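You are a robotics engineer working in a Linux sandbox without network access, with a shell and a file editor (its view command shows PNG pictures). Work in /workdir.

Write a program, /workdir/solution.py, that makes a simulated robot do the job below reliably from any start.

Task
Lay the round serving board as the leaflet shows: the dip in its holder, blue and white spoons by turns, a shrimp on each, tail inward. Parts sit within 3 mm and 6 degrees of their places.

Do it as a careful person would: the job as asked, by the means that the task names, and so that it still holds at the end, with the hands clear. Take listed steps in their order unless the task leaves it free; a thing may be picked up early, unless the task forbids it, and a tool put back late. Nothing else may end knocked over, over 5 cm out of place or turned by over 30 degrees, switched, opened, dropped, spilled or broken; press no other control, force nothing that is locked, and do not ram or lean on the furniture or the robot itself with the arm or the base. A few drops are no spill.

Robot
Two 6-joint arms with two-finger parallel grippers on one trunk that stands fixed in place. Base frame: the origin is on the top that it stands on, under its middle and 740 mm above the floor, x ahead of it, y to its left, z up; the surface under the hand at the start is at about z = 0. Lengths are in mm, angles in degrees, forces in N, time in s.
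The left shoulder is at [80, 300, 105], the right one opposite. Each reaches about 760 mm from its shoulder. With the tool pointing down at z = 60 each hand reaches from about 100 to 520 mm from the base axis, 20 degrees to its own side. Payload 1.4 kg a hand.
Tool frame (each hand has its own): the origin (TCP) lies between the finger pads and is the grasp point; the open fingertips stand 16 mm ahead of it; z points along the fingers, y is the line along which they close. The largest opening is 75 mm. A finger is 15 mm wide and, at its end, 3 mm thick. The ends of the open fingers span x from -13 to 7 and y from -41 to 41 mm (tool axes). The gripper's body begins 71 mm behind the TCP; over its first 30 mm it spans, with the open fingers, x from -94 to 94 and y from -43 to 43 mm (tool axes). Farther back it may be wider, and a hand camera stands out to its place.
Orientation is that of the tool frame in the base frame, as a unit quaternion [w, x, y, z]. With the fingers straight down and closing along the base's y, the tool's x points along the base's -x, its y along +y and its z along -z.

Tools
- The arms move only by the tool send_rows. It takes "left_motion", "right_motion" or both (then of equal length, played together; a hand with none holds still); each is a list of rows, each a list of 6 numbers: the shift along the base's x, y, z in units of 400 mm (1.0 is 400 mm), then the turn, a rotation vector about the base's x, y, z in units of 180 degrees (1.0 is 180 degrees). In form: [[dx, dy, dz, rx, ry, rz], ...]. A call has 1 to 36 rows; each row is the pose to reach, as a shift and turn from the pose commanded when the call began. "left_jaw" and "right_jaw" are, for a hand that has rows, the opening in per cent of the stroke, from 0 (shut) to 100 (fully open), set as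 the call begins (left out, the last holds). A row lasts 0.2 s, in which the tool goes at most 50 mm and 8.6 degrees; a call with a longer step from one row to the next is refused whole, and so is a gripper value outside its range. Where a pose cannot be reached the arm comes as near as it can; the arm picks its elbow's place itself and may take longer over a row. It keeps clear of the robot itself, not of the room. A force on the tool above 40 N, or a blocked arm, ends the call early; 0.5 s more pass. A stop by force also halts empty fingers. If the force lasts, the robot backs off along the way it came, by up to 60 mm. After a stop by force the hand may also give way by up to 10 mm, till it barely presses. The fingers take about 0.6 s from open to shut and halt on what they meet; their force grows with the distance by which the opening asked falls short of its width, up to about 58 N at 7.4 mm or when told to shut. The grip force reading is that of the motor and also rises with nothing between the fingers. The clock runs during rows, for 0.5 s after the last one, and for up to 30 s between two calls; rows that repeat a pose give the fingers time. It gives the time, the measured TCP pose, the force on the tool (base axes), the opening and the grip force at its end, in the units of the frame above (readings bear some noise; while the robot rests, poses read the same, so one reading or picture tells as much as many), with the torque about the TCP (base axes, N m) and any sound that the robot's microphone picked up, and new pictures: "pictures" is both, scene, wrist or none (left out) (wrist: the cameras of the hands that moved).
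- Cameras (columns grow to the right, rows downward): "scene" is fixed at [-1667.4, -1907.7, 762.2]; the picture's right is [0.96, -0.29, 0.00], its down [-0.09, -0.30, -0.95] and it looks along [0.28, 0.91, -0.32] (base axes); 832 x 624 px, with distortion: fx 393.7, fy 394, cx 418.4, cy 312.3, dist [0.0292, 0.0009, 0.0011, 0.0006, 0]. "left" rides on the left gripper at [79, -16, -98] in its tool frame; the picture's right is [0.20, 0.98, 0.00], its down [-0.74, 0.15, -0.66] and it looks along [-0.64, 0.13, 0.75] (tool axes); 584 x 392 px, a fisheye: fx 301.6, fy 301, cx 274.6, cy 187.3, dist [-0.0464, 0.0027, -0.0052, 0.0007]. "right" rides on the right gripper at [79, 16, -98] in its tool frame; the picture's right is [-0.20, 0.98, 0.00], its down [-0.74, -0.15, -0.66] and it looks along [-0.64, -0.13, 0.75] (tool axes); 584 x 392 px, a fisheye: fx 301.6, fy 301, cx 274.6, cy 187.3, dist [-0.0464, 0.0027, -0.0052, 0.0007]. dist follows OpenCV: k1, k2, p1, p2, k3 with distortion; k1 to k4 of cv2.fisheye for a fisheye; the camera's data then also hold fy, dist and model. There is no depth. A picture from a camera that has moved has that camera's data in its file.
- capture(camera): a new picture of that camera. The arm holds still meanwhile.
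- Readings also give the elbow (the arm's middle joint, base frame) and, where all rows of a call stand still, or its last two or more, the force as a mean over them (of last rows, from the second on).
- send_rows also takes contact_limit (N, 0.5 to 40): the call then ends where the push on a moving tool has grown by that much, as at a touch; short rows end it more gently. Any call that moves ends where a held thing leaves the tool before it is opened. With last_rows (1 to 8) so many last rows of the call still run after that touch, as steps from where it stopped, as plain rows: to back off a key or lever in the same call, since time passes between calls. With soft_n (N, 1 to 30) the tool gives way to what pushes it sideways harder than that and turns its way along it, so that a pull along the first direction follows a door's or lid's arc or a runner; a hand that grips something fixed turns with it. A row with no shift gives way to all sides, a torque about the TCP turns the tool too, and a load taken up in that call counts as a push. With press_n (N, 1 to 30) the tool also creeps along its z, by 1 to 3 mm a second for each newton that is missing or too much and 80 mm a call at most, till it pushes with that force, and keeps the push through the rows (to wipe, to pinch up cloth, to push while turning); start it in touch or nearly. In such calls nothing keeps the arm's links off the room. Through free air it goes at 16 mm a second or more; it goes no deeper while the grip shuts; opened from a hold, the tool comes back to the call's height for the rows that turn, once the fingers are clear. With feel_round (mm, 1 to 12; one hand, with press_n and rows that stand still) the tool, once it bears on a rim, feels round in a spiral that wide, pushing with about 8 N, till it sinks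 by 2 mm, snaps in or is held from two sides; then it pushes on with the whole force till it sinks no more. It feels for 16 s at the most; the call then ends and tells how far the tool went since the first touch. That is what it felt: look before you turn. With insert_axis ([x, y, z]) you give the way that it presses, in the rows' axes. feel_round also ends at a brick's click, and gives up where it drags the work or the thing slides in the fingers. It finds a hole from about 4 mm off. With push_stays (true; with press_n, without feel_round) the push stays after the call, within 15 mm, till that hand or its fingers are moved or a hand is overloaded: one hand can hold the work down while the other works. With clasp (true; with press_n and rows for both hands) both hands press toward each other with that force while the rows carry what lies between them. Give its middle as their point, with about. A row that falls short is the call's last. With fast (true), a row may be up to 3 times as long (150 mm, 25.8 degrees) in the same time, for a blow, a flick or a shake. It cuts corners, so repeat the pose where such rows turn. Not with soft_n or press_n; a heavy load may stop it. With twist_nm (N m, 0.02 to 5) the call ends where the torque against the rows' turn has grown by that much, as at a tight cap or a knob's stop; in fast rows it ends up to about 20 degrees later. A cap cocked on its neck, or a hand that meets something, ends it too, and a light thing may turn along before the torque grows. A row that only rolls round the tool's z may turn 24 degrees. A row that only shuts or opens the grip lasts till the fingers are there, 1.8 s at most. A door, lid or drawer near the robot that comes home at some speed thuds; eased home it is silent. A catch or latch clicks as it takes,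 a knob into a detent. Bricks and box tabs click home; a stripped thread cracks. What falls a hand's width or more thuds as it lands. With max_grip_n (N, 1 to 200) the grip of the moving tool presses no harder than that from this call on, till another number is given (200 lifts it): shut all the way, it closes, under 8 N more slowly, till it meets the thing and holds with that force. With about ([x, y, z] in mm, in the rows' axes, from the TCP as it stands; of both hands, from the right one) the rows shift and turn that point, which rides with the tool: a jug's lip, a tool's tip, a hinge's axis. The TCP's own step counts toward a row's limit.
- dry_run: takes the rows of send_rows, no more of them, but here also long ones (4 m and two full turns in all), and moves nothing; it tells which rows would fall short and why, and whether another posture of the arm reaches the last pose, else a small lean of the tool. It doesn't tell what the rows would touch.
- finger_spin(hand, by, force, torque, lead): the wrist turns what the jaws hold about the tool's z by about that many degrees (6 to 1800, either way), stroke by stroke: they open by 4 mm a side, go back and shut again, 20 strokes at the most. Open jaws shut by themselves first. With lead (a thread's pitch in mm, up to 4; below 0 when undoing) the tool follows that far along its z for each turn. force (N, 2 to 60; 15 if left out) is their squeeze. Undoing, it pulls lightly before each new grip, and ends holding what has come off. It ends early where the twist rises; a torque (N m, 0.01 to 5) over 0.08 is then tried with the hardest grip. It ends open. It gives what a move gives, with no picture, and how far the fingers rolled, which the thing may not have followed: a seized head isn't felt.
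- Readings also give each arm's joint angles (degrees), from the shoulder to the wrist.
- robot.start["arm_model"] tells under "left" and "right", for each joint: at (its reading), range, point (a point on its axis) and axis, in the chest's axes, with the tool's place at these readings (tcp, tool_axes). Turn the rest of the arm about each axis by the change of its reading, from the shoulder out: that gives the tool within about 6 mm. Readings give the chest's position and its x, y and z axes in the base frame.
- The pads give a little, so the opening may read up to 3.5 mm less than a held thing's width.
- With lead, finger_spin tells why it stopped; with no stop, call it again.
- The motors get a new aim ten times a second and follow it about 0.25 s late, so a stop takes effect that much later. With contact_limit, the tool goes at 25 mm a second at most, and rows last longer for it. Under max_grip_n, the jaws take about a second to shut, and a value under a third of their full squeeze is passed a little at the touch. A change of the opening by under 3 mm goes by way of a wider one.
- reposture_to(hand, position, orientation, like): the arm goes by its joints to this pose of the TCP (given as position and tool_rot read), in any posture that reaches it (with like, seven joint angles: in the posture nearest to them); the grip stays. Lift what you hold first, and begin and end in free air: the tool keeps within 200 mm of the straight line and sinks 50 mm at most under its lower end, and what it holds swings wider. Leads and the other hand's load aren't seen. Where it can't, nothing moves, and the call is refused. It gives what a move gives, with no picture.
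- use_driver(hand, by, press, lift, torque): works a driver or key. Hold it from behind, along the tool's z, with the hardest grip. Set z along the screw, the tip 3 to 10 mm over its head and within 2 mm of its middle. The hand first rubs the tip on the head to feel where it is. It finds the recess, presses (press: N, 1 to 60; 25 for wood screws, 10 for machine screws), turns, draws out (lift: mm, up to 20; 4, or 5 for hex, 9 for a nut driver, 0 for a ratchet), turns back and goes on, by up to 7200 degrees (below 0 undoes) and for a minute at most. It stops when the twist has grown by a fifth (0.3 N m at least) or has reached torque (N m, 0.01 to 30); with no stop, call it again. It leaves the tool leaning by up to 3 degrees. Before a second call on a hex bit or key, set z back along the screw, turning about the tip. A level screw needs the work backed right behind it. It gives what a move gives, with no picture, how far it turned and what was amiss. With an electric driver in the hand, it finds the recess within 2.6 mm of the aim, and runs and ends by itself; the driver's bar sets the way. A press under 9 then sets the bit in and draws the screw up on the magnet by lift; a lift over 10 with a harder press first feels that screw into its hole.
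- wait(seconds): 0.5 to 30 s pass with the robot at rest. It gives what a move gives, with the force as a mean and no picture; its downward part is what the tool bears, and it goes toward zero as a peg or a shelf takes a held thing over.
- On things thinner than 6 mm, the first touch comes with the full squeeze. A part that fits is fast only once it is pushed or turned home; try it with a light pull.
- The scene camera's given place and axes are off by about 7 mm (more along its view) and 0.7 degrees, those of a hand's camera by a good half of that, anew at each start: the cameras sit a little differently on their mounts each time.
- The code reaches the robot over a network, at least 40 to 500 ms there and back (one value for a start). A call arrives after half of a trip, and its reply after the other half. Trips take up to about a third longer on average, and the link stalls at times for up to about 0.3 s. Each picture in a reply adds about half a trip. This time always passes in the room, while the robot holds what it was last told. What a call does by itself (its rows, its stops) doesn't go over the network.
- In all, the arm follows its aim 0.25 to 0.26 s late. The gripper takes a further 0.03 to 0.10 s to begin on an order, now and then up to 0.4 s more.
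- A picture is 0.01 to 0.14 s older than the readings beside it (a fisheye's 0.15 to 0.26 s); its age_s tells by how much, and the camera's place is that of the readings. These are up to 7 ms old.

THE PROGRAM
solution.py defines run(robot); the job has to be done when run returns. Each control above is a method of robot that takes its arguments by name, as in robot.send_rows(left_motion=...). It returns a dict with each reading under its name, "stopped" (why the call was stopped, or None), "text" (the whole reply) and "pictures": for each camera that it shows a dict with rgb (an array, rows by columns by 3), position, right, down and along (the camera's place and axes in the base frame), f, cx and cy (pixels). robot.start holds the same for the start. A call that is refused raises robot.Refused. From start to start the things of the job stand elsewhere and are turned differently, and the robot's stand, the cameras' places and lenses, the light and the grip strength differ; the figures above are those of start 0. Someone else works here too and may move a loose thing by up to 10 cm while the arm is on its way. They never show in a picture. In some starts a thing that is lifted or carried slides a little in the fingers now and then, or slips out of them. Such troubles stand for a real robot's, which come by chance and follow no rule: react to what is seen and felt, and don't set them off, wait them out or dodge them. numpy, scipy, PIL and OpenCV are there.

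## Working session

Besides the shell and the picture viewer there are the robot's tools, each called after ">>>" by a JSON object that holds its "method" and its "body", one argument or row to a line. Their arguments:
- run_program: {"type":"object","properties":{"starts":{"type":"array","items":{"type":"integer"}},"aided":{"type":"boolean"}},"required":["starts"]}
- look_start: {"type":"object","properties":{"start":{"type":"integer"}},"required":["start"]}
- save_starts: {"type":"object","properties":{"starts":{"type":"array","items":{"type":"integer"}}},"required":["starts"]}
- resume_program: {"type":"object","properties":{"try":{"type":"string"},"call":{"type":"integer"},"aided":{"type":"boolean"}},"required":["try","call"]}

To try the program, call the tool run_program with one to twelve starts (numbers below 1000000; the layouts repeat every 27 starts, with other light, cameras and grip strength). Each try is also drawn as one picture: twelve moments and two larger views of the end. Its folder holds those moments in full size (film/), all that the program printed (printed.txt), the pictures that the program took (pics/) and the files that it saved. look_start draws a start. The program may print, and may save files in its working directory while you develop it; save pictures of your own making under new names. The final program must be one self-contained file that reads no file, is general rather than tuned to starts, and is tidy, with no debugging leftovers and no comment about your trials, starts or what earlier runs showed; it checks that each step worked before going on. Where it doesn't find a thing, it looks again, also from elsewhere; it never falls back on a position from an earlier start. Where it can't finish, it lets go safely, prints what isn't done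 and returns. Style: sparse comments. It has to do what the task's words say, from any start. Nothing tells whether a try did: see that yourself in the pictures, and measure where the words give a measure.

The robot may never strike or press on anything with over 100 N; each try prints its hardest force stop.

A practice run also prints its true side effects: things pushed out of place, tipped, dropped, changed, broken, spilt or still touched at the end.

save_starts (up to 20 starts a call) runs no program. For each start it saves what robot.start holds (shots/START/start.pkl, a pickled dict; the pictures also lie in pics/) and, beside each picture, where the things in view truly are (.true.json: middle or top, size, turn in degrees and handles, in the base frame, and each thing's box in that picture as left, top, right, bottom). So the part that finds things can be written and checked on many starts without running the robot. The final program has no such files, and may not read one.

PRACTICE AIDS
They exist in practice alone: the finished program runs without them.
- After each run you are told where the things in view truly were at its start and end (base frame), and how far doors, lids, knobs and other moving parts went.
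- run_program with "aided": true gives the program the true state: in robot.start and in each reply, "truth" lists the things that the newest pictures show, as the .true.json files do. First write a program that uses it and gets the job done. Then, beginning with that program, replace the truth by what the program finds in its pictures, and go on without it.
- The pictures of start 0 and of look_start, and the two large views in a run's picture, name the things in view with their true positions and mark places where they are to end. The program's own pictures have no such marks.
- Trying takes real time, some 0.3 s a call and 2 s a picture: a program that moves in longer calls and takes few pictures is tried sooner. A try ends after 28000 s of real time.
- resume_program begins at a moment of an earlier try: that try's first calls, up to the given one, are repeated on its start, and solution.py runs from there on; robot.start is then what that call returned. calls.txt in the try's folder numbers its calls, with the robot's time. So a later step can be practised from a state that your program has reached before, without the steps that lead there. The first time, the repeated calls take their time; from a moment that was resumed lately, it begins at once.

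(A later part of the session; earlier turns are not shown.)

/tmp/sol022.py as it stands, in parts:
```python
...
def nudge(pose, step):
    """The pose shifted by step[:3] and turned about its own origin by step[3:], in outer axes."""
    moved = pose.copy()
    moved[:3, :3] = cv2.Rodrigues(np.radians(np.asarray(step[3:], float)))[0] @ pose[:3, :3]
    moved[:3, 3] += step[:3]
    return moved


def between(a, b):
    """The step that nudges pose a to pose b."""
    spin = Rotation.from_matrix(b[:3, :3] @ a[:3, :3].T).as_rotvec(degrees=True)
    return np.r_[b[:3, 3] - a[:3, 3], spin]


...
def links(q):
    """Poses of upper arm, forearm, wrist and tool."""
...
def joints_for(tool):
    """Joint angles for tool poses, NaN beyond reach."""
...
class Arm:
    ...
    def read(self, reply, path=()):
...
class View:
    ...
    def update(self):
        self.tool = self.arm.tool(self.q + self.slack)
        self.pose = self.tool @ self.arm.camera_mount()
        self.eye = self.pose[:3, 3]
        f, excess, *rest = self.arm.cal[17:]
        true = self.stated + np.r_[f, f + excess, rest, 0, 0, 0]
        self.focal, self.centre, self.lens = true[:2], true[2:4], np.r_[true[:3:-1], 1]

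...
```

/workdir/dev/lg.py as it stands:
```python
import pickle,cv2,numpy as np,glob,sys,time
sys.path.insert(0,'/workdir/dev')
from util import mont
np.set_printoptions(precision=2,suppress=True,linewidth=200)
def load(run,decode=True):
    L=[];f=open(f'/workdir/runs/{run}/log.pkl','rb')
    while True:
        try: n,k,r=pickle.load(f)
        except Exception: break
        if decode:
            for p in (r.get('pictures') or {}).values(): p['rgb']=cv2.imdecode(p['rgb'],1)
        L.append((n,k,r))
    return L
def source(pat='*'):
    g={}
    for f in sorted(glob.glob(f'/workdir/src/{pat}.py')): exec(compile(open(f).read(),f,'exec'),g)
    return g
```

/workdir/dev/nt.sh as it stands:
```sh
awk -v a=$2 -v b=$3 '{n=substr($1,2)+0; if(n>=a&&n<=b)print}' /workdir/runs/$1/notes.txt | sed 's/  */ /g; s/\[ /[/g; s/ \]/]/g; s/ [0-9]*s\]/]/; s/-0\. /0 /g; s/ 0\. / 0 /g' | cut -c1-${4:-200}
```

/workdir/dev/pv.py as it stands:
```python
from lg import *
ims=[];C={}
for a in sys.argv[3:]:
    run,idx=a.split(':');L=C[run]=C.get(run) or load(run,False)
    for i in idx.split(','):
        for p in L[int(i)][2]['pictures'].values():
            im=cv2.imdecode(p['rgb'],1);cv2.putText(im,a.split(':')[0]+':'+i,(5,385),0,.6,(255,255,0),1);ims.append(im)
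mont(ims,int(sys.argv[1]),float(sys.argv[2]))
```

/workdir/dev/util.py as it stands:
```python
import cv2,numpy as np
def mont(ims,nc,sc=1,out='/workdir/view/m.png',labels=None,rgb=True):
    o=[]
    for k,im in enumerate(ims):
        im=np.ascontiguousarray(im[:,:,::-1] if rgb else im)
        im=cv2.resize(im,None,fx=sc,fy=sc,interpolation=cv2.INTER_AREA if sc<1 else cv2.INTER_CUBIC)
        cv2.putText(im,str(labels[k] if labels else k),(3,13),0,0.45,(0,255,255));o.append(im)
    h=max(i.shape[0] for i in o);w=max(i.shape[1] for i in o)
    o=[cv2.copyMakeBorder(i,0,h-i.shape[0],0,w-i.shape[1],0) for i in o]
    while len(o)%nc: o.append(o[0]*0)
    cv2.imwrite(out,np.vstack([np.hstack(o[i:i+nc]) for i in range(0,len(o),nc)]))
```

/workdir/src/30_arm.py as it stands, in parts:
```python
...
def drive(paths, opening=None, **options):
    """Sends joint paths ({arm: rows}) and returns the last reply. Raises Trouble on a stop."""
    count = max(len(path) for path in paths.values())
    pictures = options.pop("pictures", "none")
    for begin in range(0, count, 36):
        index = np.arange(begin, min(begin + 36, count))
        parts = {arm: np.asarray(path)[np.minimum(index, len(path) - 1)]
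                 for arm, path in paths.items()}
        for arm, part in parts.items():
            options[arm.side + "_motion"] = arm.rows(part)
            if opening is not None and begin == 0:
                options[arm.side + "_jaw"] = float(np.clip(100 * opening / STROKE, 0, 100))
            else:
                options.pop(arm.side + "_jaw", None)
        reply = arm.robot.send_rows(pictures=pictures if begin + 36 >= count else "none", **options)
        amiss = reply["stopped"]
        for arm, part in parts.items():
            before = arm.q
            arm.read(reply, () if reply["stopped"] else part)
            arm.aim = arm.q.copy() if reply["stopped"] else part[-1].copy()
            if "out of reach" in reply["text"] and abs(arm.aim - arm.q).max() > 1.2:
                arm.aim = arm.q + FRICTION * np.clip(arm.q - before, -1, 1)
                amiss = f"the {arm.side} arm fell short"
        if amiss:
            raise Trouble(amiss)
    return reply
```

```bash
cd /workdir; grep -n "TROUBLE\|plan\|put back\|inspect board" runs/022_start52/notes.txt | sed 's/  */ /g' | cut -c1-170 | head -70; cat runs/022_start52/printed.txt | tail
```

```text
40:[99 260s] plan holder [438.3 499. -0.1] seat 0 [1.6 inf]
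54:[114 289s] TROUBLE Trouble('stopped in row 10 (left hand): the held thing left the tool; the commanded pose is now the measured one')
55:[115 291s] TROUBLE Astray('the holder is not in the fingers')
56:[119 299s] plan holder [428.1 445. 0. ] seat 0 [1.6 inf]
89:[157 362s] inspect board 0.98 [-0.3 -0. 0. 0. 0. -0.1]
91:[157 362s] plan dip [397.4 -88.1 0. ] seat 0 [1.1 2.3]
148:[215 441s] inspect board 0.98 [ 0.1 -0.4 -0. -0. 0. -0.1]
151:[215 441s] plan blue spoon [100.6 454.6 -0. ] seat 5 [1.9 inf]
241:[283 530s] plan blue spoon [314.9 474.4 0.1] seat 3 [1.8 inf]
265:[307 564s] plan blue spoon [224. 512.5 -0. ] seat 1 [1.8 inf]
298:[345 622s] inspect board 0.96 [0.7 0.2 0. 0. 0.1 0. ]
304:[345 622s] plan white spoon [278.9 648.9 0. ] seat 4 [ 2. inf]
307:[347 631s] TROUBLE Astray('the white spoon is not where it was')
308:[352 644s] plan white spoon [305. 558.1 0. ] seat 4 [1.9 inf]
340:[382 689s] plan white spoon [ 80.2 609.3 0. ] seat 2 [1.8 inf]
369:[410 731s] plan white spoon [496.3 626.1 0. ] seat 0 [inf inf]
375:[416 742s] TROUBLE Astray('the white spoon is not where it was')
376:[532 1549s] plan white spoon [509.5 642.1 10.8] seat 0 [inf inf]
377:[532 1549s] TROUBLE Trouble('no hand can take the white spoon')
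378:[532 1549s] plan white spoon [509.5 642.1 10.8] seat 0 [inf inf]
379:[532 1549s] TROUBLE Trouble('no hand can take the white spoon')
380:[532 1549s] plan white spoon [509.5 642.1 10.8] seat 0 [inf inf]
381:[532 1549s] TROUBLE Trouble('no hand can take the white spoon')
382:[532 1549s] plan white spoon [509.5 642.1 10.8] seat 0 [inf inf]
383:[532 1549s] TROUBLE Trouble('no hand can take the white spoon')
384:[532 1549s] plan white spoon [509.5 642.1 10.8] seat 0 [inf inf]
385:[532 1549s] TROUBLE Trouble('no hand can take the white spoon')
386:[532 1549s] plan white spoon [509.5 642.1 10.8] seat 0 [inf inf]
387:[532 1549s] TROUBLE Trouble('no hand can take the white spoon')
388:[532 1549s] plan white spoon [509.5 642.1 10.8] seat 0 [inf inf]
389:[532 1549s] TROUBLE Trouble('no hand can take the white spoon')
390:[532 1549s] plan white spoon [509.5 642.1 10.8] seat 0 [inf inf]
391:[532 1549s] TROUBLE Trouble('no hand can take the white spoon')
392:[532 1549s] plan white spoon [509.5 642.1 10.8] seat 0 [inf inf]
393:[532 1549s] TROUBLE Trouble('no hand can take the white spoon')
394:[532 1549s] plan white spoon [509.5 642.1 10.8] seat 0 [inf inf]
395:[532 1549s] TROUBLE Trouble('no hand can take the white spoon')
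396:[532 1549s] plan white spoon [509.5 642.1 10.8] seat 0 [inf inf]
397:[532 1549s] TROUBLE Trouble('no hand can take the white spoon')
398:[532 1549s] plan white spoon [509.5 642.1 10.8] seat 0 [inf inf]
399:[532 1549s] TROUBLE Trouble('no hand can take the white spoon')
400:[532 1549s] plan white spoon [509.5 642.1 10.8] seat 0 [inf inf]
401:[532 1549s] TROUBLE Trouble('no hand can take the white spoon')
402:[532 1549s] plan white spoon [509.5 642.1 10.8] seat 0 [inf inf]
403:[532 1549s] TROUBLE Trouble('no hand can take the white spoon')
404:[532 1549s] plan white spoon [509.5 642.1 10.8] seat 0 [inf inf]
405:[532 1549s] TROUBLE Trouble('no hand can take the white spoon')
406:[532 1549s] plan white spoon [509.5 642.1 10.8] seat 0 [inf inf]
407:[532 1549s] TROUBLE Trouble('no hand can take the white spoon')
408:[532 1549s] plan white spoon [509.5 642.1 10.8] seat 0 [inf inf]
409:[532 1549s] TROUBLE Trouble('no hand can take the white spoon')
Not done: 1 x white spoon not in place.
Not done: 6 x shrimp not in place.
real 1881 s, cpu 675 s, 258 pics
```

```bash
cd /workdir; sh dev/nt.sh 022_start52 0 119 190; sh dev/nt.sh 022_start52 345 352 190;  sh dev/nt.sh 022_start52 410 416 190
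```

```text
[51] survey 40 views [(array([504., 200.]), 1.1)]
[51] left [0.1 0.4 -0.2 4.1 -0.4 -2.4 0.2 -0.1 0.1 0 0 0.1 4.9 -0.5 -4.9 -0.1 -0.6 -0.1 -0.2 1. -0.3 -0.]
[51] right [0.5 0.7 0.1 1.7 -1.7 -3.1 0 0 0 -0.3 0.2 0.1 -4.8 0.5 -3.5 0 -1.2 -0.4 -0.3 0.5 -0.2 0.]
[51] board [264.2 247.4 -0.] 58.02 est-true [-7.1 8.3 -1.1] yaw 0.0 tilt 0.1/0 z [0.0, 23.0]
[51] holder [438.3 499. -0.1] 0.0 est-true [-9.7 -1.9 0.2] yaw 0.0 tilt 0.1/0 z [0.0, 28.0]
[51] dip [397.4 -88.1 0.] -0.0 est-true [-11.6 -2.1 0.2] yaw 0.0 tilt 0.1/0 z [0.0, 41.0]
[51] blue spoon [314.9 474.4 0.1] 81.88 est-true [-2.5 10.2 0.] yaw -0.1 tilt 0.1/0 z [0.0, 34.0]
[51] blue spoon [100.6 454.6 -0.] 108.6 est-true [2.5 10.3 -0.] yaw -0.4 tilt 0.0/0 z [0.0, 34.0]
[51] blue spoon [224. 512.5 -0.] -126.33 est-true [7.1 -7.5 0.] yaw -0.3 tilt 0.1/0 z [0.0, 34.0]
[51] white spoon [278.9 648.9 0.] 101.14 est-true [1.2 10. 0.] yaw 0.1 tilt 0.0/0 z [0.0, 34.0]
[51] white spoon [80.2 609.3 0.] 34.49 est-true [-8.7 5.8 0.] yaw -0.5 tilt 0.0/0 z [0.0, 34.0]
[51] shrimp [230.4 -81.5 16.6] -94.17 est-true [2.8 -11.5 -0.5] yaw -0.2 tilt 0.1/0 z [4.0, 33.0]
[51] shrimp [103.1 -112.5 13.1] -124.31 est-true [7.4 -8.5 0.] yaw 0.7 tilt 0.0/0 z [0.0, 29.0]
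[51] shrimp [175.4 -179.2 16.7] -91.96 est-true [2. -12.1 -0.4] yaw 0.0 tilt 0.1/0 z [4.0, 33.0]
[51] shrimp [291.1 -175.5 16.8] -91.59 est-true [2.3 -11.4 -0.2] yaw -0.6 tilt 0.1/0 z [4.0, 33.0]
[51] shrimp [442.1 20.7 13.5] -25.0 est-true [-10. -7.5 0.4] yaw -0.0 tilt 0.0/0 z [0.0, 29.0]
[51] shrimp [233.3 -177.4 16.8] -85.2 est-true [0.8 -11.9 -0.3] yaw -0.2 tilt 0.1/0 z [4.0, 33.0]
[51] white spoon [496.3 626.1 0.] 115.06 est-true [3.5 8.9 0.] yaw 0.1 tilt 0.0/0 z [0.0, 34.0]
[51] make room 43.04 [10.5 -18.2 0.] [-9.8 -1.9 37.3 51. 0.3 -22.2] [inf inf 0.8 0.4 0.4 0.4] est-true [-7.1 8.3 -1.1] yaw 0.0 tilt 0.1/0 z [0.0, 23.0]
[53] down [0.1 -0.4 0 -0.1 -0.1 0.1]
[53] left 39.39 [0.1 -0.4 0 -0.1 -0.1 0.1]
[54] left 21.5 [-8.9 15.1 -1. -4.5 -2.4 0.2]
[55] left 17.88 [-9.4 18.9 -1.6 -5.6 -3.3 0.4]
[56] left 13.02 [-10.4 24. -2.9 -6.9 -4.4 0.8]
[67] room 49.01 [266.6 240.6 0.] -62.41 est-true [-4. -10.7 -1.1] yaw -0.4 tilt 0.1/0 z [0.0, 23.0]
[67] make room 49.01 [0 -18. 0.] [-16.2 0 35.4 50.9 0.2 1.3] [inf inf inf 0.4 0.4 0.4] est-true [-4. -10.7 -1.1] yaw -0.4 tilt 0.1/0 z [0.0, 23.0]
[69] down [1.9 -0.9 0.3 -0.1 0 0.5]
[69] left 36.94 [1.9 -0.9 0.3 -0.1 0 0.5]
[70] left 16.93 [2.6 19.1 -0.6 -4.5 -0.5 0.4]
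[71] left 13.99 [3.3 22. -1.2 -5.9 -0.3 0.5]
[72] left 8.34 [4.2 27.7 -2.4 -7.3 -0.4 0.8]
[83] room 56.64 [266. 231.2 0.] 177.38 est-true [10.9 1.3 -1.1] yaw 0.4 tilt 0.1/0 z [0.0, 23.0]
[83] make room 56.64 [1.6 -8.9 0.] [-16.6 0.3 35.1 50.9 0.2 -9.] [inf inf inf 0.4 0.4 0.4] est-true [10.9 1.3 -1.1] yaw 0.4 tilt 0.1/0 z [0.0, 23.0]
[85] down [-1.1 0.5 0 -0.2 -0.2 0.4]
[85] left 26.33 [-1.1 0.5 0 -0.2 -0.2 0.4]
[86] left 9.83 [-3.2 16.9 -0.4 -1.9 -0.7 0.]
[87] left 7.3 [-2.5 19.6 -0.4 -3.5 -0.6 0.4]
[88] left 6.38 [-3. 20.4 -1.1 -5.3 -0.9 0.4]
[99] room 58.62 [265.9 228.4 0.] 177.18 est-true [11. 2.1 -1.1] yaw 0.2 tilt 0.0/0 z [0.0, 23.0]
[99] plan holder [438.3 499. -0.1] seat 0 [1.6 inf]
[99] fetch left [0 0 8.] [36.6 33.1 -4.5 56.3 -7.2 -95.9]
[101] locate 1 0.51 [0.5 -0.2 -0.3 0.1 0.2 135.] est-true [5. 8. -0.1] yaw 0.0 tilt 0.1/0 z [0.0, 28.0]
[103] locate 2 0.79 [-1.5 1.1 0.9 0 0 0.] est-true [6.9 8.3 0.9] yaw 0.0 tilt 0.1/0 z [0.0, 28.0]
[103] miss 25 [-2. 2.8 4. 0 -0.4 0.5]
[105] locate 3 0.85 [0.4 -0.1 0.5 0 0 -0.] est-true [6.5 8.1 1.3] yaw 0.0 tilt 0.0/0 z [0.0, 28.0]
[105] miss 0 [-0.8 1.8 3.7 0.1 -0.5 0.4]
[107] locate 4 0.85 [0.1 -0.2 0.1 0 0 -0.] est-true [6.3 8.2 1.4] yaw 0.0 tilt 0.0/0 z [0.0, 28.0]
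[107] miss 0 [0. 0.6 2.6 -0.1 -0.7 -0.1]
[109] locate 5 0.82 [0 0 -0.2 0 0 -0.] est-true [6.3 8.2 1.2] yaw 0.0 tilt 0.0/0 z [0.0, 28.0]
[109] miss 0 [-0.4 0.2 0.6 -0.3 -0.5 -0.1]
[111] closed 56.3 0.91 [0.3 -0.1 0.6 0 0.5 -0.1] est-true [6.5 8. 1.3] yaw 0.0 tilt 0.1/0 z [0.0, 28.0]
[113] gauge 56.3 0.88 0.87 [0.6 -0.5 0.8 -0.7 -0.3 0.]
[113] deliver 0 [265.9 228.4 17.] [-35.8 -6.1 40.9 53.9 7.2 74.4]
[114] TROUBLE Trouble('stopped in row 10 (left hand): the held thing left the tool; the commanded pose is now the measured one')
[115] TROUBLE Astray('the holder is not in the fingers')
[119] plan holder [428.1 445. 0.] seat 0 [1.6 inf]
[119] fetch left [0 0 8.] [31.1 28.8 2.4 55.1 -7.3 -86.3]
[345] inspect board 0.96 [0.7 0.2 0 0. 0.1 0.]
[345] inspect holder 0 0.88 0.87 free -0.95 0.69 fault 0.24 [-0.2 -0.9 0.] | err [0.2 -0.1 0.] yaw 0.0 true tilt 0 z [17.0, 45.0]
[345] inspect dip 0 0.99 0.99 free -0.33 0.16 fault 0.54 [-0.8 -2. 0.] | err [-0.1 0 -0.5] yaw 0.0 true tilt 0 z [28.0, 69.0]
[345] inspect blue spoon 5 0.89 0.92 free 1.56 1.08 fault 0.33 [-0.7 -0.1 -0.7] | err [0.5 0.5 0.] yaw -0.7 true tilt 0 z [17.0, 51.0]
[345] inspect blue spoon 3 0.96 0.96 free -0.37 2.24 fault 0.36 [0.3 1.1 -0.4] | err [-0.3 -0.5 0.] yaw -0.4 true tilt 0 z [17.0, 51.0]
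[345] inspect blue spoon 1 0.95 0.96 free 0.49 2.15 fault 0.33 [-0.8 -0.6 0.8] | err [0.1 0.2 0.] yaw -0.2 true tilt 0 z [17.0, 51.0]
[345] plan white spoon [278.9 648.9 0.] seat 4 [2. inf]
[345] fetch left [0 0 -0.] [61.9 40.5 -18.5 63.8 0.9 -36.7]
[347] locate 1 0.01 [0 0 0 0 0 0.] est-true [94.9 20.1 0.] yaw 4.1 tilt 0.0/0 z [0.0, 34.0]
[347] TROUBLE Astray('the white spoon is not where it was')
[352] plan white spoon [305. 558.1 0.] seat 4 [1.9 inf]
[352] fetch left [0 0 -0.] [51.6 26.8 3.5 55.6 0.9 -42.6]
[410] set 0.95 [-1. 1. -0.2 0.1 0.1 -0.1] | err [-0.6 0.1 -0.3] yaw -0.1 true tilt 0 z [17.0, 51.0]
[410] plan white spoon [496.3 626.1 0.] seat 0 [inf inf]
[410] fetch left [166. 0 16.] [28. 60.7 -50.9 71.3 16.1 110.1]
[412] locate 1 0.96 [2.3 1.1 0.3 0 0 0.1] est-true [3.6 6.4 0.3] yaw 0.1 tilt 0.0/0 z [0.0, 34.0]
[414] locate 2 0.56 [3.8 -0.5 0.3 0.1 -0.3 -0.1] est-true [1.5 3.2 0.6] yaw 0.1 tilt 0.3/0 z [0.0, 34.0]
[414] miss 25 [-18.1 -11.1 5.8 -1.9 3.4 -0.3]
[416] locate 1 0.37 [-10.6 -3.5 -1.2 -0.1 0.3 -0.8] est-true [-0.3 -0.1 0.4] yaw 0.2 tilt 0.0/78 z [-18.0, 51.0]
[416] TROUBLE Astray('the white spoon is not where it was')
```

```bash
cd /workdir/dev; python pv.py 3 1 022_start52:412,414,416; cat > /tmp/a.py <<'E'
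from lg import *
L=load('022_start52',False)
for i in range(410,420):
    n,k,r=L[i];print(i,len(k.get('left_motion',[])),r['left_position'],r['left_joint angles'],r['left_ft_force'],r['stopped'],[ (t['name'][:9],t['centre'],t['yaw'],t['tilt']) for t in r.get('truth') or [] if 'white t' in t['name'] and t['centre'][0]>450] if r.get('pictures') else '')
print(L[413][2]['text'][:600])
for i,(n,k,r) in enumerate(L):
    if r.get('stopped'): print(i,r['stopped'])
E
PYTHONPATH=. python /tmp/a.py
```

```text
Traceback (most recent call last):
  File "/tmp/a.py", line 1, in <module>
    from lg import *
  File "/workdir/dev/lg.py", line 1, in <module>
    import pickle,cv2,numpy as np,glob,sys,time
ModuleNotFoundError: No module named 'cv2'
```

View /workdir/view/m.png

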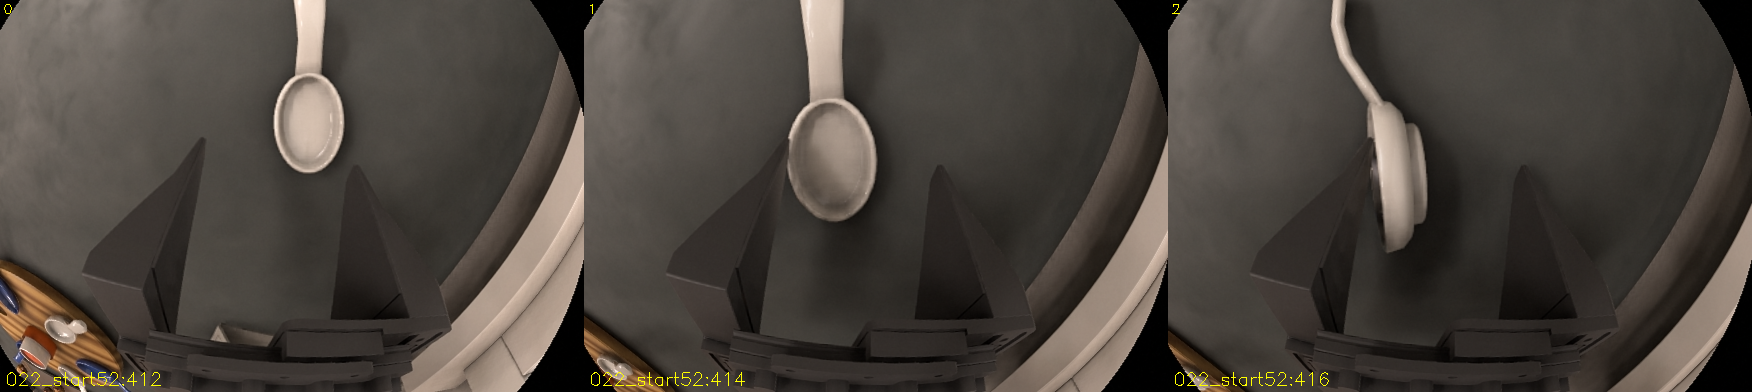

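```bash
cd /workdir/dev; cat > a.py <<'E'
from lg import *
G=source('[1-8]0*');globals().update(G)
L=load('022_start52',False)
for i in range(410,420):
    n,k,r=L[i];print(i,len(k.get('left_motion',[])),np.array(k['left_motion'][-1])*np.repeat([400,180],3),r['left_position'],r['left_joint angles'],r['left_ft_force'],r['stopped'],[ (t['centre'],t['yaw'],t['tilt']) for t in r.get('truth') or [] if 'white t' in t['name'] and t['centre'][0]>450] if r.get('pictures') else '')
print(L[413][2]['text'][:300]);print(np.array(L[413][1]['left_motion'])*np.repeat([400,180],3))
print(L[415][2]['text'][:300])
for i,(n,k,r) in enumerate(L):
    if r.get('stopped'): print(i,r['stopped'])
E
python a.py
```

```text
410 1 [0. 0. 0. 0. 0. 0.] [321.3, 136.5, 100.4] [35.0, 16.2, 0.0, 91.5, 72.1, 88.1, -29.6] [-0.5, -0.2, -0.5] None [([495.0, 650.0, 17.0], 115.0, 0)]
411 15 [166.05 483.97  -7.13  20.13   1.97 -16.1 ] [490.8, 619.3, 92.5] [-27.4, 55.0, 0.0, 36.4, 80.1, 105.8, -109.1] [4.8, 1.1, -0.1] None 
412 1 [0. 0. 0. 0. 0. 0.] [490.8, 619.2, 92.2] [-27.4, 55.0, 0.0, 36.4, 80.2, 105.8, -109.1] [2.6, 0.5, 1.1] None [([495.0, 650.0, 17.0], 115.0, 0)]
413 6 [ 18.23  13.36 -34.46   0.06  -0.02   0.06] [525.0, 643.4, 56.5] [-27.9, 65.4, 0.0, 25.9, 75.4, 106.3, -109.7] [0.1, 1.0, -1.3] None 
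414 1 [0. 0. 0. 0. 0. 0.] [524.3, 643.2, 55.0] [-27.9, 65.4, 0.0, 26.2, 75.4, 106.3, -109.7] [-3.4, -2.7, -2.3] None [([495.0, 650.0, 17.0], 115.0, 0)]
415 3 [10.89  4.68  4.69  1.07 -2.37  0.44] [527.1, 645.0, 37.0] [-27.7, 67.3, 0.0, 26.7, 73.6, 106.9, -109.5] [-32.4, -16.7, -9.3] None 
416 1 [0. 0. 0. 0. 0. 0.] [527.1, 645.1, 37.1] [-27.7, 67.3, 0.0, 26.7, 73.6, 106.9, -109.5] [-31.4, -15.0, -9.7] None [([481.0, 647.0, 16.0], 114.0, 78)]
417 8 [-8.53 -7.35 32.9   1.19 -0.61 -0.04] [529.1, 645.7, 32.2] [-27.6, 68.7, 0.0, 25.2, 73.9, 107.4, -109.5] [0.0, 1.0, 1.0] stopped in row 2 (left hand): the force on the tool passed its limit at 40 N (the readings are from after the stop); the commanded pose is now the measured one 
418 5 [-20.32   3.88  95.82  -1.85 -20.63  11.72] [508.2, 645.1, 120.3] [-30.5, 46.1, 0.0, 48.7, 60.5, 99.3, -97.4] [7.6, 3.7, 2.0] None 
419 1 [0. 0. 0. 0. 0. 0.] [510.3, 646.9, 118.3] [-30.5, 46.6, 0.0, 48.3, 60.0, 99.3, -97.5] [6.9, 3.7, 1.7] None [([502.0, 669.0, 14.0], 144.0, 40)]
time_s: 739.0
left_position: [525.0, 643.4, 56.5]
left_tool_rot: [-0.09, 0.632, 0.753, 0.157]
left_ft_force: [0.1, 1.0, -1.3]
left_torque: [0.17, -0.3, -0.01]
left_gripper_width: 69.7
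left_gripper_force: 0.1
left_joint angles: [-27.9, 65.4, 0.0, 25.9, 75.4, 106.3, -109.7]
left_elbow: [289.9, 420.9, 
[[  7.5    5.74 -12.62  -0.2    0.26   0.21]
 [ 11.72  11.49 -24.4    0.17   0.38   0.21]
 [ 16.69  16.15 -36.51   0.35   0.39   0.1 ]
 [ 19.45  15.96 -40.78   0.16   0.26  -0.11]
 [ 19.45  15.96 -40.78   0.16   0.26  -0.11]
 [ 18.23  13.36 -34.46   0.06  -0.02   0.06]]
time_s: 741.1
left_position: [527.1, 645.0, 37.0]
left_tool_rot: [-0.097, 0.631, 0.754, 0.153]
left_ft_force: [-32.4, -16.7, -9.3]
left_mean force: [-28.7, -14.75, -8.42]
left_torque: [0.22, -0.41, 0.0]
left_gripper_width: 69.7
left_gripper_force: 0.1
left_joint angles: [-27.7, 67.3, 0.0, 26.7, 73.6
114 stopped in row 10 (left hand): the held thing left the tool; the commanded pose is now the measured one
417 stopped in row 2 (left hand): the force on the tool passed its limit at 40 N (the readings are from after the stop); the commanded pose is now the measured one
```

```bash
cd /workdir/dev; cat > a.py <<'E'
from lg import *
G=source('[1-8]0*');globals().update(G)
L=load('022_start52',False)
class R: start=L[0][2]
arm=Arm(R,'left');P=links(arm.aim)[3]
for i in range(1,420):
    n,k,r=L[i]
    if 'left_motion' not in k: continue
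    rows=[nudge(P,np.array(x)*np.repeat([400,180],3)) for x in k['left_motion']];P=rows[-1];arm.read(r)
    if r['stopped']: P=links(arm.q)[3]
    if i>407:
        print(i,'cmd',joints_for(P),'read',arm.q, [l for l in r['text'].split('\n') if not l.startswith(('left_','right_','time','chest','truth','left:','- '))][:3])
        if i in(413,415): print(joints_for(np.array(rows)))
E
python a.py | cut -c1-400
```

```text
408 cmd [-35.73  18.04  13.17  57.91  -1.59  29.11] read [-35.3   17.88  12.91  58.23  -1.9   29.4 ] ["left joints allow a turn about the tool's z of: [90.0, -150.0]"]
409 cmd [-35.38  15.56   2.05  71.44  -1.83  29.4 ] read [-35.11  16.18   1.47  72.19  -1.9   29.6 ] ["left joints allow a turn about the tool's z of: [90.0, -150.0]"]
410 cmd [-35.38  15.56   2.05  71.44  -1.83  29.4 ] read [-35.03  16.17   1.49  72.12  -1.91  29.6 ] ["left joints allow a turn about the tool's z of: [90.0, -150.0]"]
411 cmd [ 27.47  52.49 -49.11  77.94  16.12 109.64] read [ 27.4   54.97 -53.58  80.15  15.8  109.09] ["left joints allow a turn about the tool's z of: [0.0, -10.0]"]
412 cmd [ 27.47  52.49 -49.11  77.94  16.12 109.64] read [ 27.39  55.   -53.59  80.21  15.8  109.1 ] ["left joints allow a turn about the tool's z of: [0.0, -10.0]"]
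413 cmd [ 27.84  61.24 -57.67  77.61  16.12 109.96] read [ 27.86  65.4  -64.08  75.43  16.29 109.7 ] ["left joints allow a turn about the tool's z of: [0.0, 0.0]"]
[[ 27.66  56.88 -54.48  79.25  16.07 109.6 ]
 [ 27.91  59.03 -55.69  78.16  16.41 109.92]
 [ 28.07  61.45 -57.48  77.37  16.53 110.23]
 [ 27.99  62.28 -58.19  77.19  16.29 110.32]
 [ 27.99  62.28 -58.19  77.19  16.29 110.32]
 [ 27.84  61.24 -57.67  77.61  16.12 109.96]]
414 cmd [ 27.84  61.24 -57.67  77.61  16.12 109.96] read [ 27.87  65.4  -63.79  75.41  16.29 109.7 ] ["left joints allow a turn about the tool's z of: [0.0, 0.0]"]
415 cmd [ 27.75  63.93 -63.5   78.32  16.05 109.38] read [ 27.73  67.29 -63.3   73.6   16.91 109.5 ] ["left joints allow a turn about the tool's z of: [0.0, 0.0]"]
[[ 27.75  63.93 -63.5   78.32  16.05 109.38]
 [ 27.75  63.93 -63.5   78.32  16.05 109.38]
 [ 27.75  63.93 -63.5   78.32  16.05 109.38]]
416 cmd [ 27.75  63.93 -63.5   78.32  16.05 109.38] read [ 27.73  67.29 -63.31  73.59  16.91 109.5 ] ["left joints allow a turn about the tool's z of: [0.0, 0.0]"]
417 cmd [ 27.57  68.69 -64.83  73.85  17.39 109.51] read [ 27.57  68.69 -64.83  73.85  17.39 109.51] ["left joints allow a turn about the tool's z of: [0.0, 0.0]", 'stops so far: 1, the hardest at 40 N', 'stopped in row 2 (left hand): the force on the tool passed its limit at 40 N (the readings are from after the stop); the commanded pose is now the measured one']
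418 cmd [ 30.88  45.   -40.46  58.8    9.2   97.38] read [ 30.49  46.08 -41.33  60.48   9.3   97.4 ] ["left joints allow a turn about the tool's z of: [20.0, -30.0]", 'stops so far: 1, the hardest at 40 N']
419 cmd [ 30.88  45.   -40.46  58.8    9.2   97.38] read [ 30.54  46.6  -41.69  60.02   9.31  97.5 ] ["left joints allow a turn about the tool's z of: [20.0, -30.0]", 'stops so far: 1, the hardest at 40 N']
```

```bash
cd /workdir/dev; cat > a.py <<'E'
from lg import *
G=source('[1-8]0*');globals().update(G)
import os
for run in sorted(os.listdir('../runs')):
  if run[:3]<'016' or run[:3]>'022': continue
  L=load(run,False)
  for side in('left','right'):
    class R: start=L[0][2]
    arm=Arm(R,side);P=links(arm.aim)[3];stop=0
    for i in range(1,len(L)):
        n,k,r=L[i]
        if side+'_motion' not in k: continue
        rows=[nudge(P,np.array(x)*np.repeat([400,180],3)) for x in k[side+'_motion']];P=rows[-1];arm.read(r)
        if r['stopped']: P=links(arm.q)[3];stop+=1
        if 'out of reach' in r['text']: stop+=100
        c=joints_for(P)
        if len(rows)>3 and arm.q[2]<-42: print(run,i,side[0],stop,len(rows),c.round(),'d',(arm.q-c).round(1),between(P,links(arm.q)[3]).round(1))
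E
python a.py | sed 's/  */ /g' | cut -c1-200 | head -70
```

```text
Traceback (most recent call last):
  File "/workdir/dev/a.py", line 6, in <module>
    L=load(run,False)
  File "/workdir/dev/lg.py", line 6, in load
    L=[];f=open(f'/workdir/runs/{run}/log.pkl','rb')
           ~~~~^^^^^^^^^^^^^^^^^^^^^^^^^^^^^^^^^^^^^
FileNotFoundError: [Errno 2] No such file or directory: '/workdir/runs/016_start3/log.pkl'
```

```bash
cd /workdir/dev; sed -i "s/if run\[:3\]<'016' or run\[:3\]>'022': continue/if run[:3]<'016' or run[:3]>'022' or not os.path.exists('..\/runs\/'+run+'\/log.pkl'): continue/" a.py; python a.py | sed 's/  */ /g' | cut -c1-200 | head -70; df -h /workdir | tail -1
```

```text
020_start0 175 r 0 27 [ 30. 43. -46. 80. -21. -85.] d [-0.3 -0.2 -0.2 0.3 0.6 0.8] [-0.6 -2. 1.6 0.8 -0. -0.9]
020_start3 47 l 0 16 [ 32. 55. -50. 72. -21. -101.] d [ 0.2 -1.1 1. 0.2 0.6 0.6] [-4.5 1.3 3.9 0.7 0.2 -0.2]
020_start3 49 l 0 7 [ 32. 59. -48. 67. -21. -101.] d [ 0.2 0.8 -1.1 0.7 0. 0.3] [-0.6 1.8 -2.7 -0.1 0.3 -0.1]
020_start3 51 l 0 6 [ 32. 59. -42. 61. -21. -101.] d [ 0.2 0.4 -0.2 0.2 0. 0.3] [-1.2 1.1 -2.5 -0.1 0.3 -0.1]
020_start3 59 l 0 8 [ 32. 55. -50. 72. -21. -101.] d [-0.1 0.7 -0.7 1. 0.3 0. ] [-1.5 -1.5 -4.3 -0.3 1. -0.1]
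020_start3 477 l 1 13 [-67. 48. -47. 82. 0. -3.] d [-0.1 -0.1 -0.4 0. -0.3 -0.4] [-1.3 -1.9 2.7 -0.6 0.1 0.2]
020_start3 479 l 1 6 [-67. 51. -44. 76. 0. -3.] d [-0.1 0.3 -0.2 0.3 -0.3 -0. ] [-1.3 0. -1.3 0.2 0.4 -0.1]
020_start3 487 l 1 8 [-67. 49. -49. 83. 0. -3.] d [-0.1 0.2 0.4 -0. 0.1 0.1] [-1.3 1. -3.5 0.6 0.2 -0.3]
020_start3 36 r 0 4 [ 59. 32. -48. 81. 12. 111.] d [-0.1 -1.2 1.7 -1. 0.3 -0.3] [-1.1 -1.7 2.3 0.6 -0.2 0.3]
020_start3 40 r 0 35 [ 74. 35. -44. 73. -10. -37.] d [ 0.1 -1.3 1.8 -1.1 0.8 -0.6] [-3. -0. 1.7 0.6 0.3 1. ]
020_start5 379 l 0 31 [-46. 54. -56. 82. 23. 91.] d [ 0.4 -0.8 2.1 -1.3 -0.5 -0.1] [ 0.9 2.6 -3.1 -0.4 0.3 0.4]
020_start5 547 l 0 36 [ 51. 54. -51. 53. -28. 38.] d [-0.3 -0.9 0.8 -0.6 0.7 -0.3] [ 0.9 -0.7 4.4 0.7 -0. 0.3]
020_start5 549 l 0 7 [ 51. 62. -59. 52. -28. 39.] d [-0.1 1.2 -0.3 0.3 0.1 0. ] [ -0.7 -1.2 -11.6 -0.9 0.9 0. ]
020_start5 553 l 0 6 [ 51. 64. -57. 48. -29. 39.] d [-0.1 0. 1.1 -0.7 0.1 -0. ] [-0.3 -1. -5.7 -0.3 0.3 0. ]
020_start5 559 l 0 8 [ 51. 55. -54. 54. -29. 39.] d [-0.1 0.6 -0.8 0.8 0.1 -0.1] [-0.1 -1.4 -3. -0.5 0.5 0. ]
020_start5 610 l 0 29 [ 91. 55. -56. 67. -22. -93.] d [-0.2 -0.4 0.3 -0.3 0.4 0.6] [ 1.2 -0.3 2. 0.7 0.6 -0.5]
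020_start5 616 l 0 9 [ 30. 52. -57. 74. 14. 98.] d [-0.2 0.6 -2.1 0.8 0.2 -0.4] [ 2.5 -0.3 5.2 0.4 -0.7 0.2]
020_start5 618 l 0 30 [ 40. 51. -58. 69. -4. -112.] d [-0.4 0.6 0.7 -0.3 0.7 0.3] [ 1.3 -1.6 -11. -0.1 1.3 -0.4]
020_start5 661 l 0 11 [ 88. 48. -46. 60. -9. -77.] d [-0.2 -1.1 0.9 0.4 -0.3 -0.4] [ 2.5 -4.6 4.2 -0.3 -0.4 0. ]
020_start5 663 l 0 27 [ 68. 49. -49. 69. 16. 102.] d [ 0.1 -0.4 -0. 0.1 -0.3 -0.4] [-1. -0.7 2.9 0.2 -0.6 0.4]
020_start5 715 l 0 5 [ 38. 46. -42. 60. 8. 110.] d [ 0.4 -0.6 -0.2 0.9 0.2 -0.4] [-5.6 1.1 5.1 -0. 0.1 0.8]
020_start5 747 l 0 9 [ 29. 44. -42. 56. 17. 112.] d [-0.2 -0.3 -0.4 0.4 0.4 -0.3] [-0.6 -1.2 4.9 0.4 -0.1 0.3]
020_start5 749 l 0 31 [ 46. 49. -47. 61. -22. -101.] d [-0.2 -0.5 -0.4 0.5 0.5 0.5] [-0.4 -1.4 5.1 0.9 0.1 -0.4]
020_start5 753 l 0 30 [ 86. 50. -54. 76. 10. 101.] d [ 0.1 -0.4 0.9 -0.6 -0.3 -0.6] [-0.1 -0.6 -0.7 0.2 -0.5 0.6]
020_start5 34 r 0 5 [ 52. 33. -46. 78. 17. 98.] d [-0.5 0.7 -0.2 0.6 0.7 -0.9] [ 1.3 -1.9 -4.9 -0.5 0.8 0.6]
020_start5 45 r 0 4 [ 61. 42. -51. 78. 2. -110.] d [ 0.3 -2. 2.6 -0.6 -0.5 0.5] [-3.8 -5. 3.5 -0.2 -0.2 -0.3]
020_start5 47 r 0 35 [ 19. 52. -52. 76. 13. 106.] d [ 0. -0.4 -0.3 0.1 -0.2 -0.7] [-0. -0.3 4.4 -0.1 -0.8 0.7]
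020_start5 102 r 0 22 [ 15. 62. -59. 75. 37. 109.] d [-0.2 -0.8 0.8 -0.1 -0.5 -0.7] [-0.6 -2.7 2.8 -0.4 -0.7 0.3]
020_start5 104 r 0 7 [ 15. 60. -47. 65. 37. 109.] d [-0. -0.2 -0.2 0.3 -0.1 -0.2] [-0.2 -0.2 2.7 -0. -0.3 0.1]
020_start5 116 r 0 9 [ 15. 62. -59. 75. 37. 109.] d [ 0. 0.5 -0.1 0.3 -0.7 0. ] [-0.4 -1. -5.6 -0.8 0.5 -0.1]
020_start5 118 r 0 8 [ 14. 57. -62. 85. 37. 108.] d [ 0.2 1. -1. 0.5 -0.4 0.2] [ 0.5 1. -5.5 -0.5 0.6 -0.1]
020_start7 17 l 0 5 [-74. 50. -59. 66. 2. -40.] d [ 0.4 -1.6 2.2 -1.3 -0.6 -0.5] [ 1.2 1.4 4.7 -0.9 0.6 0.4]
020_start7 19 l 0 4 [-62. 43. -57. 76. -16. -20.] d [-0.1 0.5 0. -0.2 0.5 -0.4] [ 1. -1.4 -4.4 0.5 -0. 0.4]
020_start7 21 l 0 8 [-78. 39. -49. 63. 14. 12.] d [ 0.8 1. -0.6 1.1 -1.4 -1.6] [ 2. 1.9 -8.4 0.7 2.2 1.2]
020_start7 23 l 0 5 [-73. 44. -49. 61. -6. 36.] d [ 0.3 0.4 -1.8 1.5 -0.4 -1.2] [ 0.4 1.9 3.8 -0.1 1. 1.1]
020_start7 25 l 0 4 [-65. 42. -54. 76. -13. 56.] d [-0.1 1.3 -1.2 0.5 0.2 -1.6] [-0.2 -1.5 -6.1 0.7 0.9 1.4]
020_start7 27 l 0 8 [-62. 42. -56. 82. -9. 107.] d [-0.3 1.2 -1. 0.9 -0. -1.6] [-2.3 -0.3 -6.4 0.9 1.1 1.2]
020_start7 87 r 0 8 [-46. 53. -49. 84. 5. 105.] d [-0.1 -0. -0.5 0.4 0.2 0. ] [-0.3 -0.6 2.8 0. -0.2 -0.1]
020_start7 231 r 0 13 [ 38. 51. -49. 73. -7. 17.] d [ 0. -0.5 0.4 -0.2 0.4 -0.2] [-0.7 0.7 2.1 0.4 -0. 0.3]
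020_start7 241 r 0 9 [ 38. 51. -50. 74. -7. 18.] d [ 0.1 -0.1 0.6 -0.2 0. 0. ] [-1.3 -0. -1.9 -0.1 0.3 0.1]
020_start7 259 r 0 16 [ 69. 47. -43. 81. -8. 49.] d [-0. -0.4 -0. 0.2 -0.4 0.5] [ 0.8 -0.7 3.1 0.1 -0.4 -0.5]
020_start7 267 r 0 8 [ 68. 47. -43. 81. -8. 50.] d [ 0.1 0.1 0.2 -0.2 -0. -0.1] [-0.7 0.7 -1.8 -0.1 -0. 0.2]
020_start7 388 r 0 11 [-52. 53. -54. 80. -14. 44.] d [ 0.4 -0.7 0.2 -0.2 0.4 -0.1] [ 3.7 2. 4.9 -0.4 -0.7 0.5]
020_start7 390 r 0 7 [-52. 55. -51. 74. -14. 44.] d [ 0.3 -0. 0.3 0.2 -0. 0.1] [ 0.7 2.7 -1.2 0.3 0.3 0.2]
020_start7 408 r 0 8 [-52. 52. -54. 79. -15. 44.] d [ 0. -0.4 2.1 -1.1 -0.1 -0. ] [-1.1 1.5 -5.9 0.5 0.4 0.1]
020_start8 15 l 0 5 [-62. 44. -58. 82. -9. -43.] d [ 0.2 -0.5 0.1 -0.2 -0.3 0.5] [ 1.3 0.8 4. -0.7 -0.3 -0.3]
020_start8 19 l 0 13 [-72. 42. -53. 65. 15. 12.] d [ 0.3 -0.4 -0.1 0.2 -0.6 -0.2] [ 0.7 1.6 3.1 -0.5 0.5 0.1]
020_start8 21 l 0 4 [-60. 51. -57. 59. -6. 37.] d [-0.1 -0.6 0.3 -0.3 0.4 -0.3] [-0.3 0.1 4.8 -0.4 -0.4 0.4]
020_start8 25 l 0 5 [-74. 45. -43. 60. 16. 109.] d [ 0.3 -0.5 -0. 0.2 -0.6 -0.1] [ 1. 1.5 3.6 -0.5 0.5 0.1]
020_start8 27 l 0 5 [-56. 39. -49. 79. -8. 107.] d [-0.2 0.7 0.7 -0.4 0.3 0.6] [-0.1 -1.9 -8.8 1. 0. -0.6]
020_start8 47 r 0 10 [-30. 50. -52. 81. -8. -80.] d [ 0.3 -0.7 0.4 -0.1 -0.5 -0.3] [ 0.3 1.3 4.6 -0.7 -0. 0.5]
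020_start8 49 r 0 27 [-50. 47. -46. 66. 6. 97.] d [ 0.2 0.8 0.3 -0.2 -0.4 -0.5] [ 0.7 1. -9.8 0.4 1. 0.5]
020_start8 83 r 0 29 [ -31. 52. -49. 78. -20. -107.] d [-0.2 -0.2 -0.6 0.5 0.7 0.7] [-1.1 -0. 3.2 0.4 -0.8 -0.8]
020_start8 85 r 0 7 [ -31. 61. -59. 78. -20. -108.] d [ 0.1 0.8 -2. 1.4 -0. 0.3] [ 0.6 0.7 2.3 -0. -0. -0.2]
020_start8 87 r 0 7 [ -31. 60. -50. 71. -20. -108.] d [ 0.1 0. -0. 0.2 -0.1 -0. ] [-0.1 0.7 -0.2 0. 0.2 0.1]
020_start8 91 r 0 10 [ -31. 52. -50. 79. -20. -107.] d [-0.1 1.1 -0.5 0.6 0.2 0.1] [-1. 0.5 -8.1 0.8 0.9 -0.1]
021_start16 48 l 0 14 [ 35. 57. -57. 84. -15. -112.] d [ 0.2 -0.9 0.9 -0.6 0.4 0.2] [-1.4 2.4 3.1 0.8 -0.3 0. ]
021_start16 50 l 0 6 [ 35. 59. -53. 78. -14. -112.] d [ 0.2 0.2 0. -0. 0.1 0.1] [-1.2 1.9 -1.6 -0. 0.2 0.1]
021_start16 52 l 0 6 [ 35. 58. -46. 71. -14. -112.] d [0.1 0.4 0. 0.1 0.1 0.1] [-1.4 0.5 -3.5 -0.2 0.4 0. ]
021_start16 60 l 0 8 [ 35. 56. -56. 83. -15. -111.] d [-0. 0.1 0. 0.4 0.4 -0.2] [-1.7 -0.5 -2.1 -0.1 0.7 0.2]
021_start16 247 l 0 19 [ 38. 55. -52. 76. 14. 105.] d [-0.3 -1.5 1.7 -0.7 -0.4 -0.2] [ 1.1 -4.3 4.5 -0. -0.7 -0.2]
021_start16 249 l 0 7 [ 38. 56. -46. 69. 14. 106.] d [-0.1 0.2 -0.3 0.6 0.1 -0. ] [-0.3 -1.7 -0.5 -0.3 0.4 -0.1]
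021_start16 257 l 0 10 [ 38. 59. -60. 79. 15. 106.] d [ 0.1 0.4 -0.5 0.4 -0.3 0.1] [-0.4 -0.3 -2. -0.4 0.1 -0. ]
021_start16 302 l 0 18 [-43. 51. -50. 74. -2. 4.] d [ 0.3 -0.8 0.6 0.1 -0.2 -0.3] [-0.2 2.4 4.2 -0.3 0. 0.5]
021_start16 310 l 0 9 [-42. 52. -51. 74. -2. 4.] d [-0.1 0.1 0.6 -0.4 0.1 0. ] [-0.9 -0.3 -3.4 0.3 0.2 -0.1]
021_start16 353 l 0 15 [-54. 46. -43. 81. 3. -34.] d [ 0.3 -0.3 -0.3 0.2 0.1 -0.3] [ 2. 1.2 3.7 -0.3 -0.3 0.6]
021_start16 355 l 0 8 [-54. 58. -56. 83. 3. -34.] d [ 0.1 0.7 -1.7 1.2 0.2 -0.1] [ 1. 0.5 1.4 0.2 -0. 0.2]
021_start16 357 l 0 6 [-54. 61. -57. 80. 3. -34.] d [ 0.2 0.2 -0.7 0.4 0. -0.1] [ 1.3 0.5 1. -0. -0. 0.3]
021_start16 367 l 0 10 [-54. 47. -45. 82. 3. -34.] d [ 0.1 0. 0.4 -0. -0. -0.1] [-0.5 1. -1.8 0.3 0.3 0.2]
021_start16 431 l 0 30 [-71. 48. -46. 84. -8. 54.] d [ 0.1 -0.1 -0.5 0.3 0.4 -0.4] [ 1.8 0.4 3.3 -0.2 -0.4 0.5]
/dev/vda        252G  7.5G   74G  10% /Traceback (most recent call last):
  File "/workdir/dev/a.py", line 17, in <module>
    if len(rows)>3 and arm.q[2]<-42: print(run,i,side[0],stop,len(rows),c.round(),'d',(arm.q-c).round(1),between(P,links(arm.q)[3]).round(1))
                                     ~~~~~^^^^^^^^^^^^^^^^^^^^^^^^^^^^^^^^^^^^^^^^^^^^^^^^^^^^^^^^^^^^^^^^^^^^^^^^^^^^^^^^^^^^^^^^^^^^^^^^^^^
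BrokenPipeError: [Errno 32] Broken pipe
```

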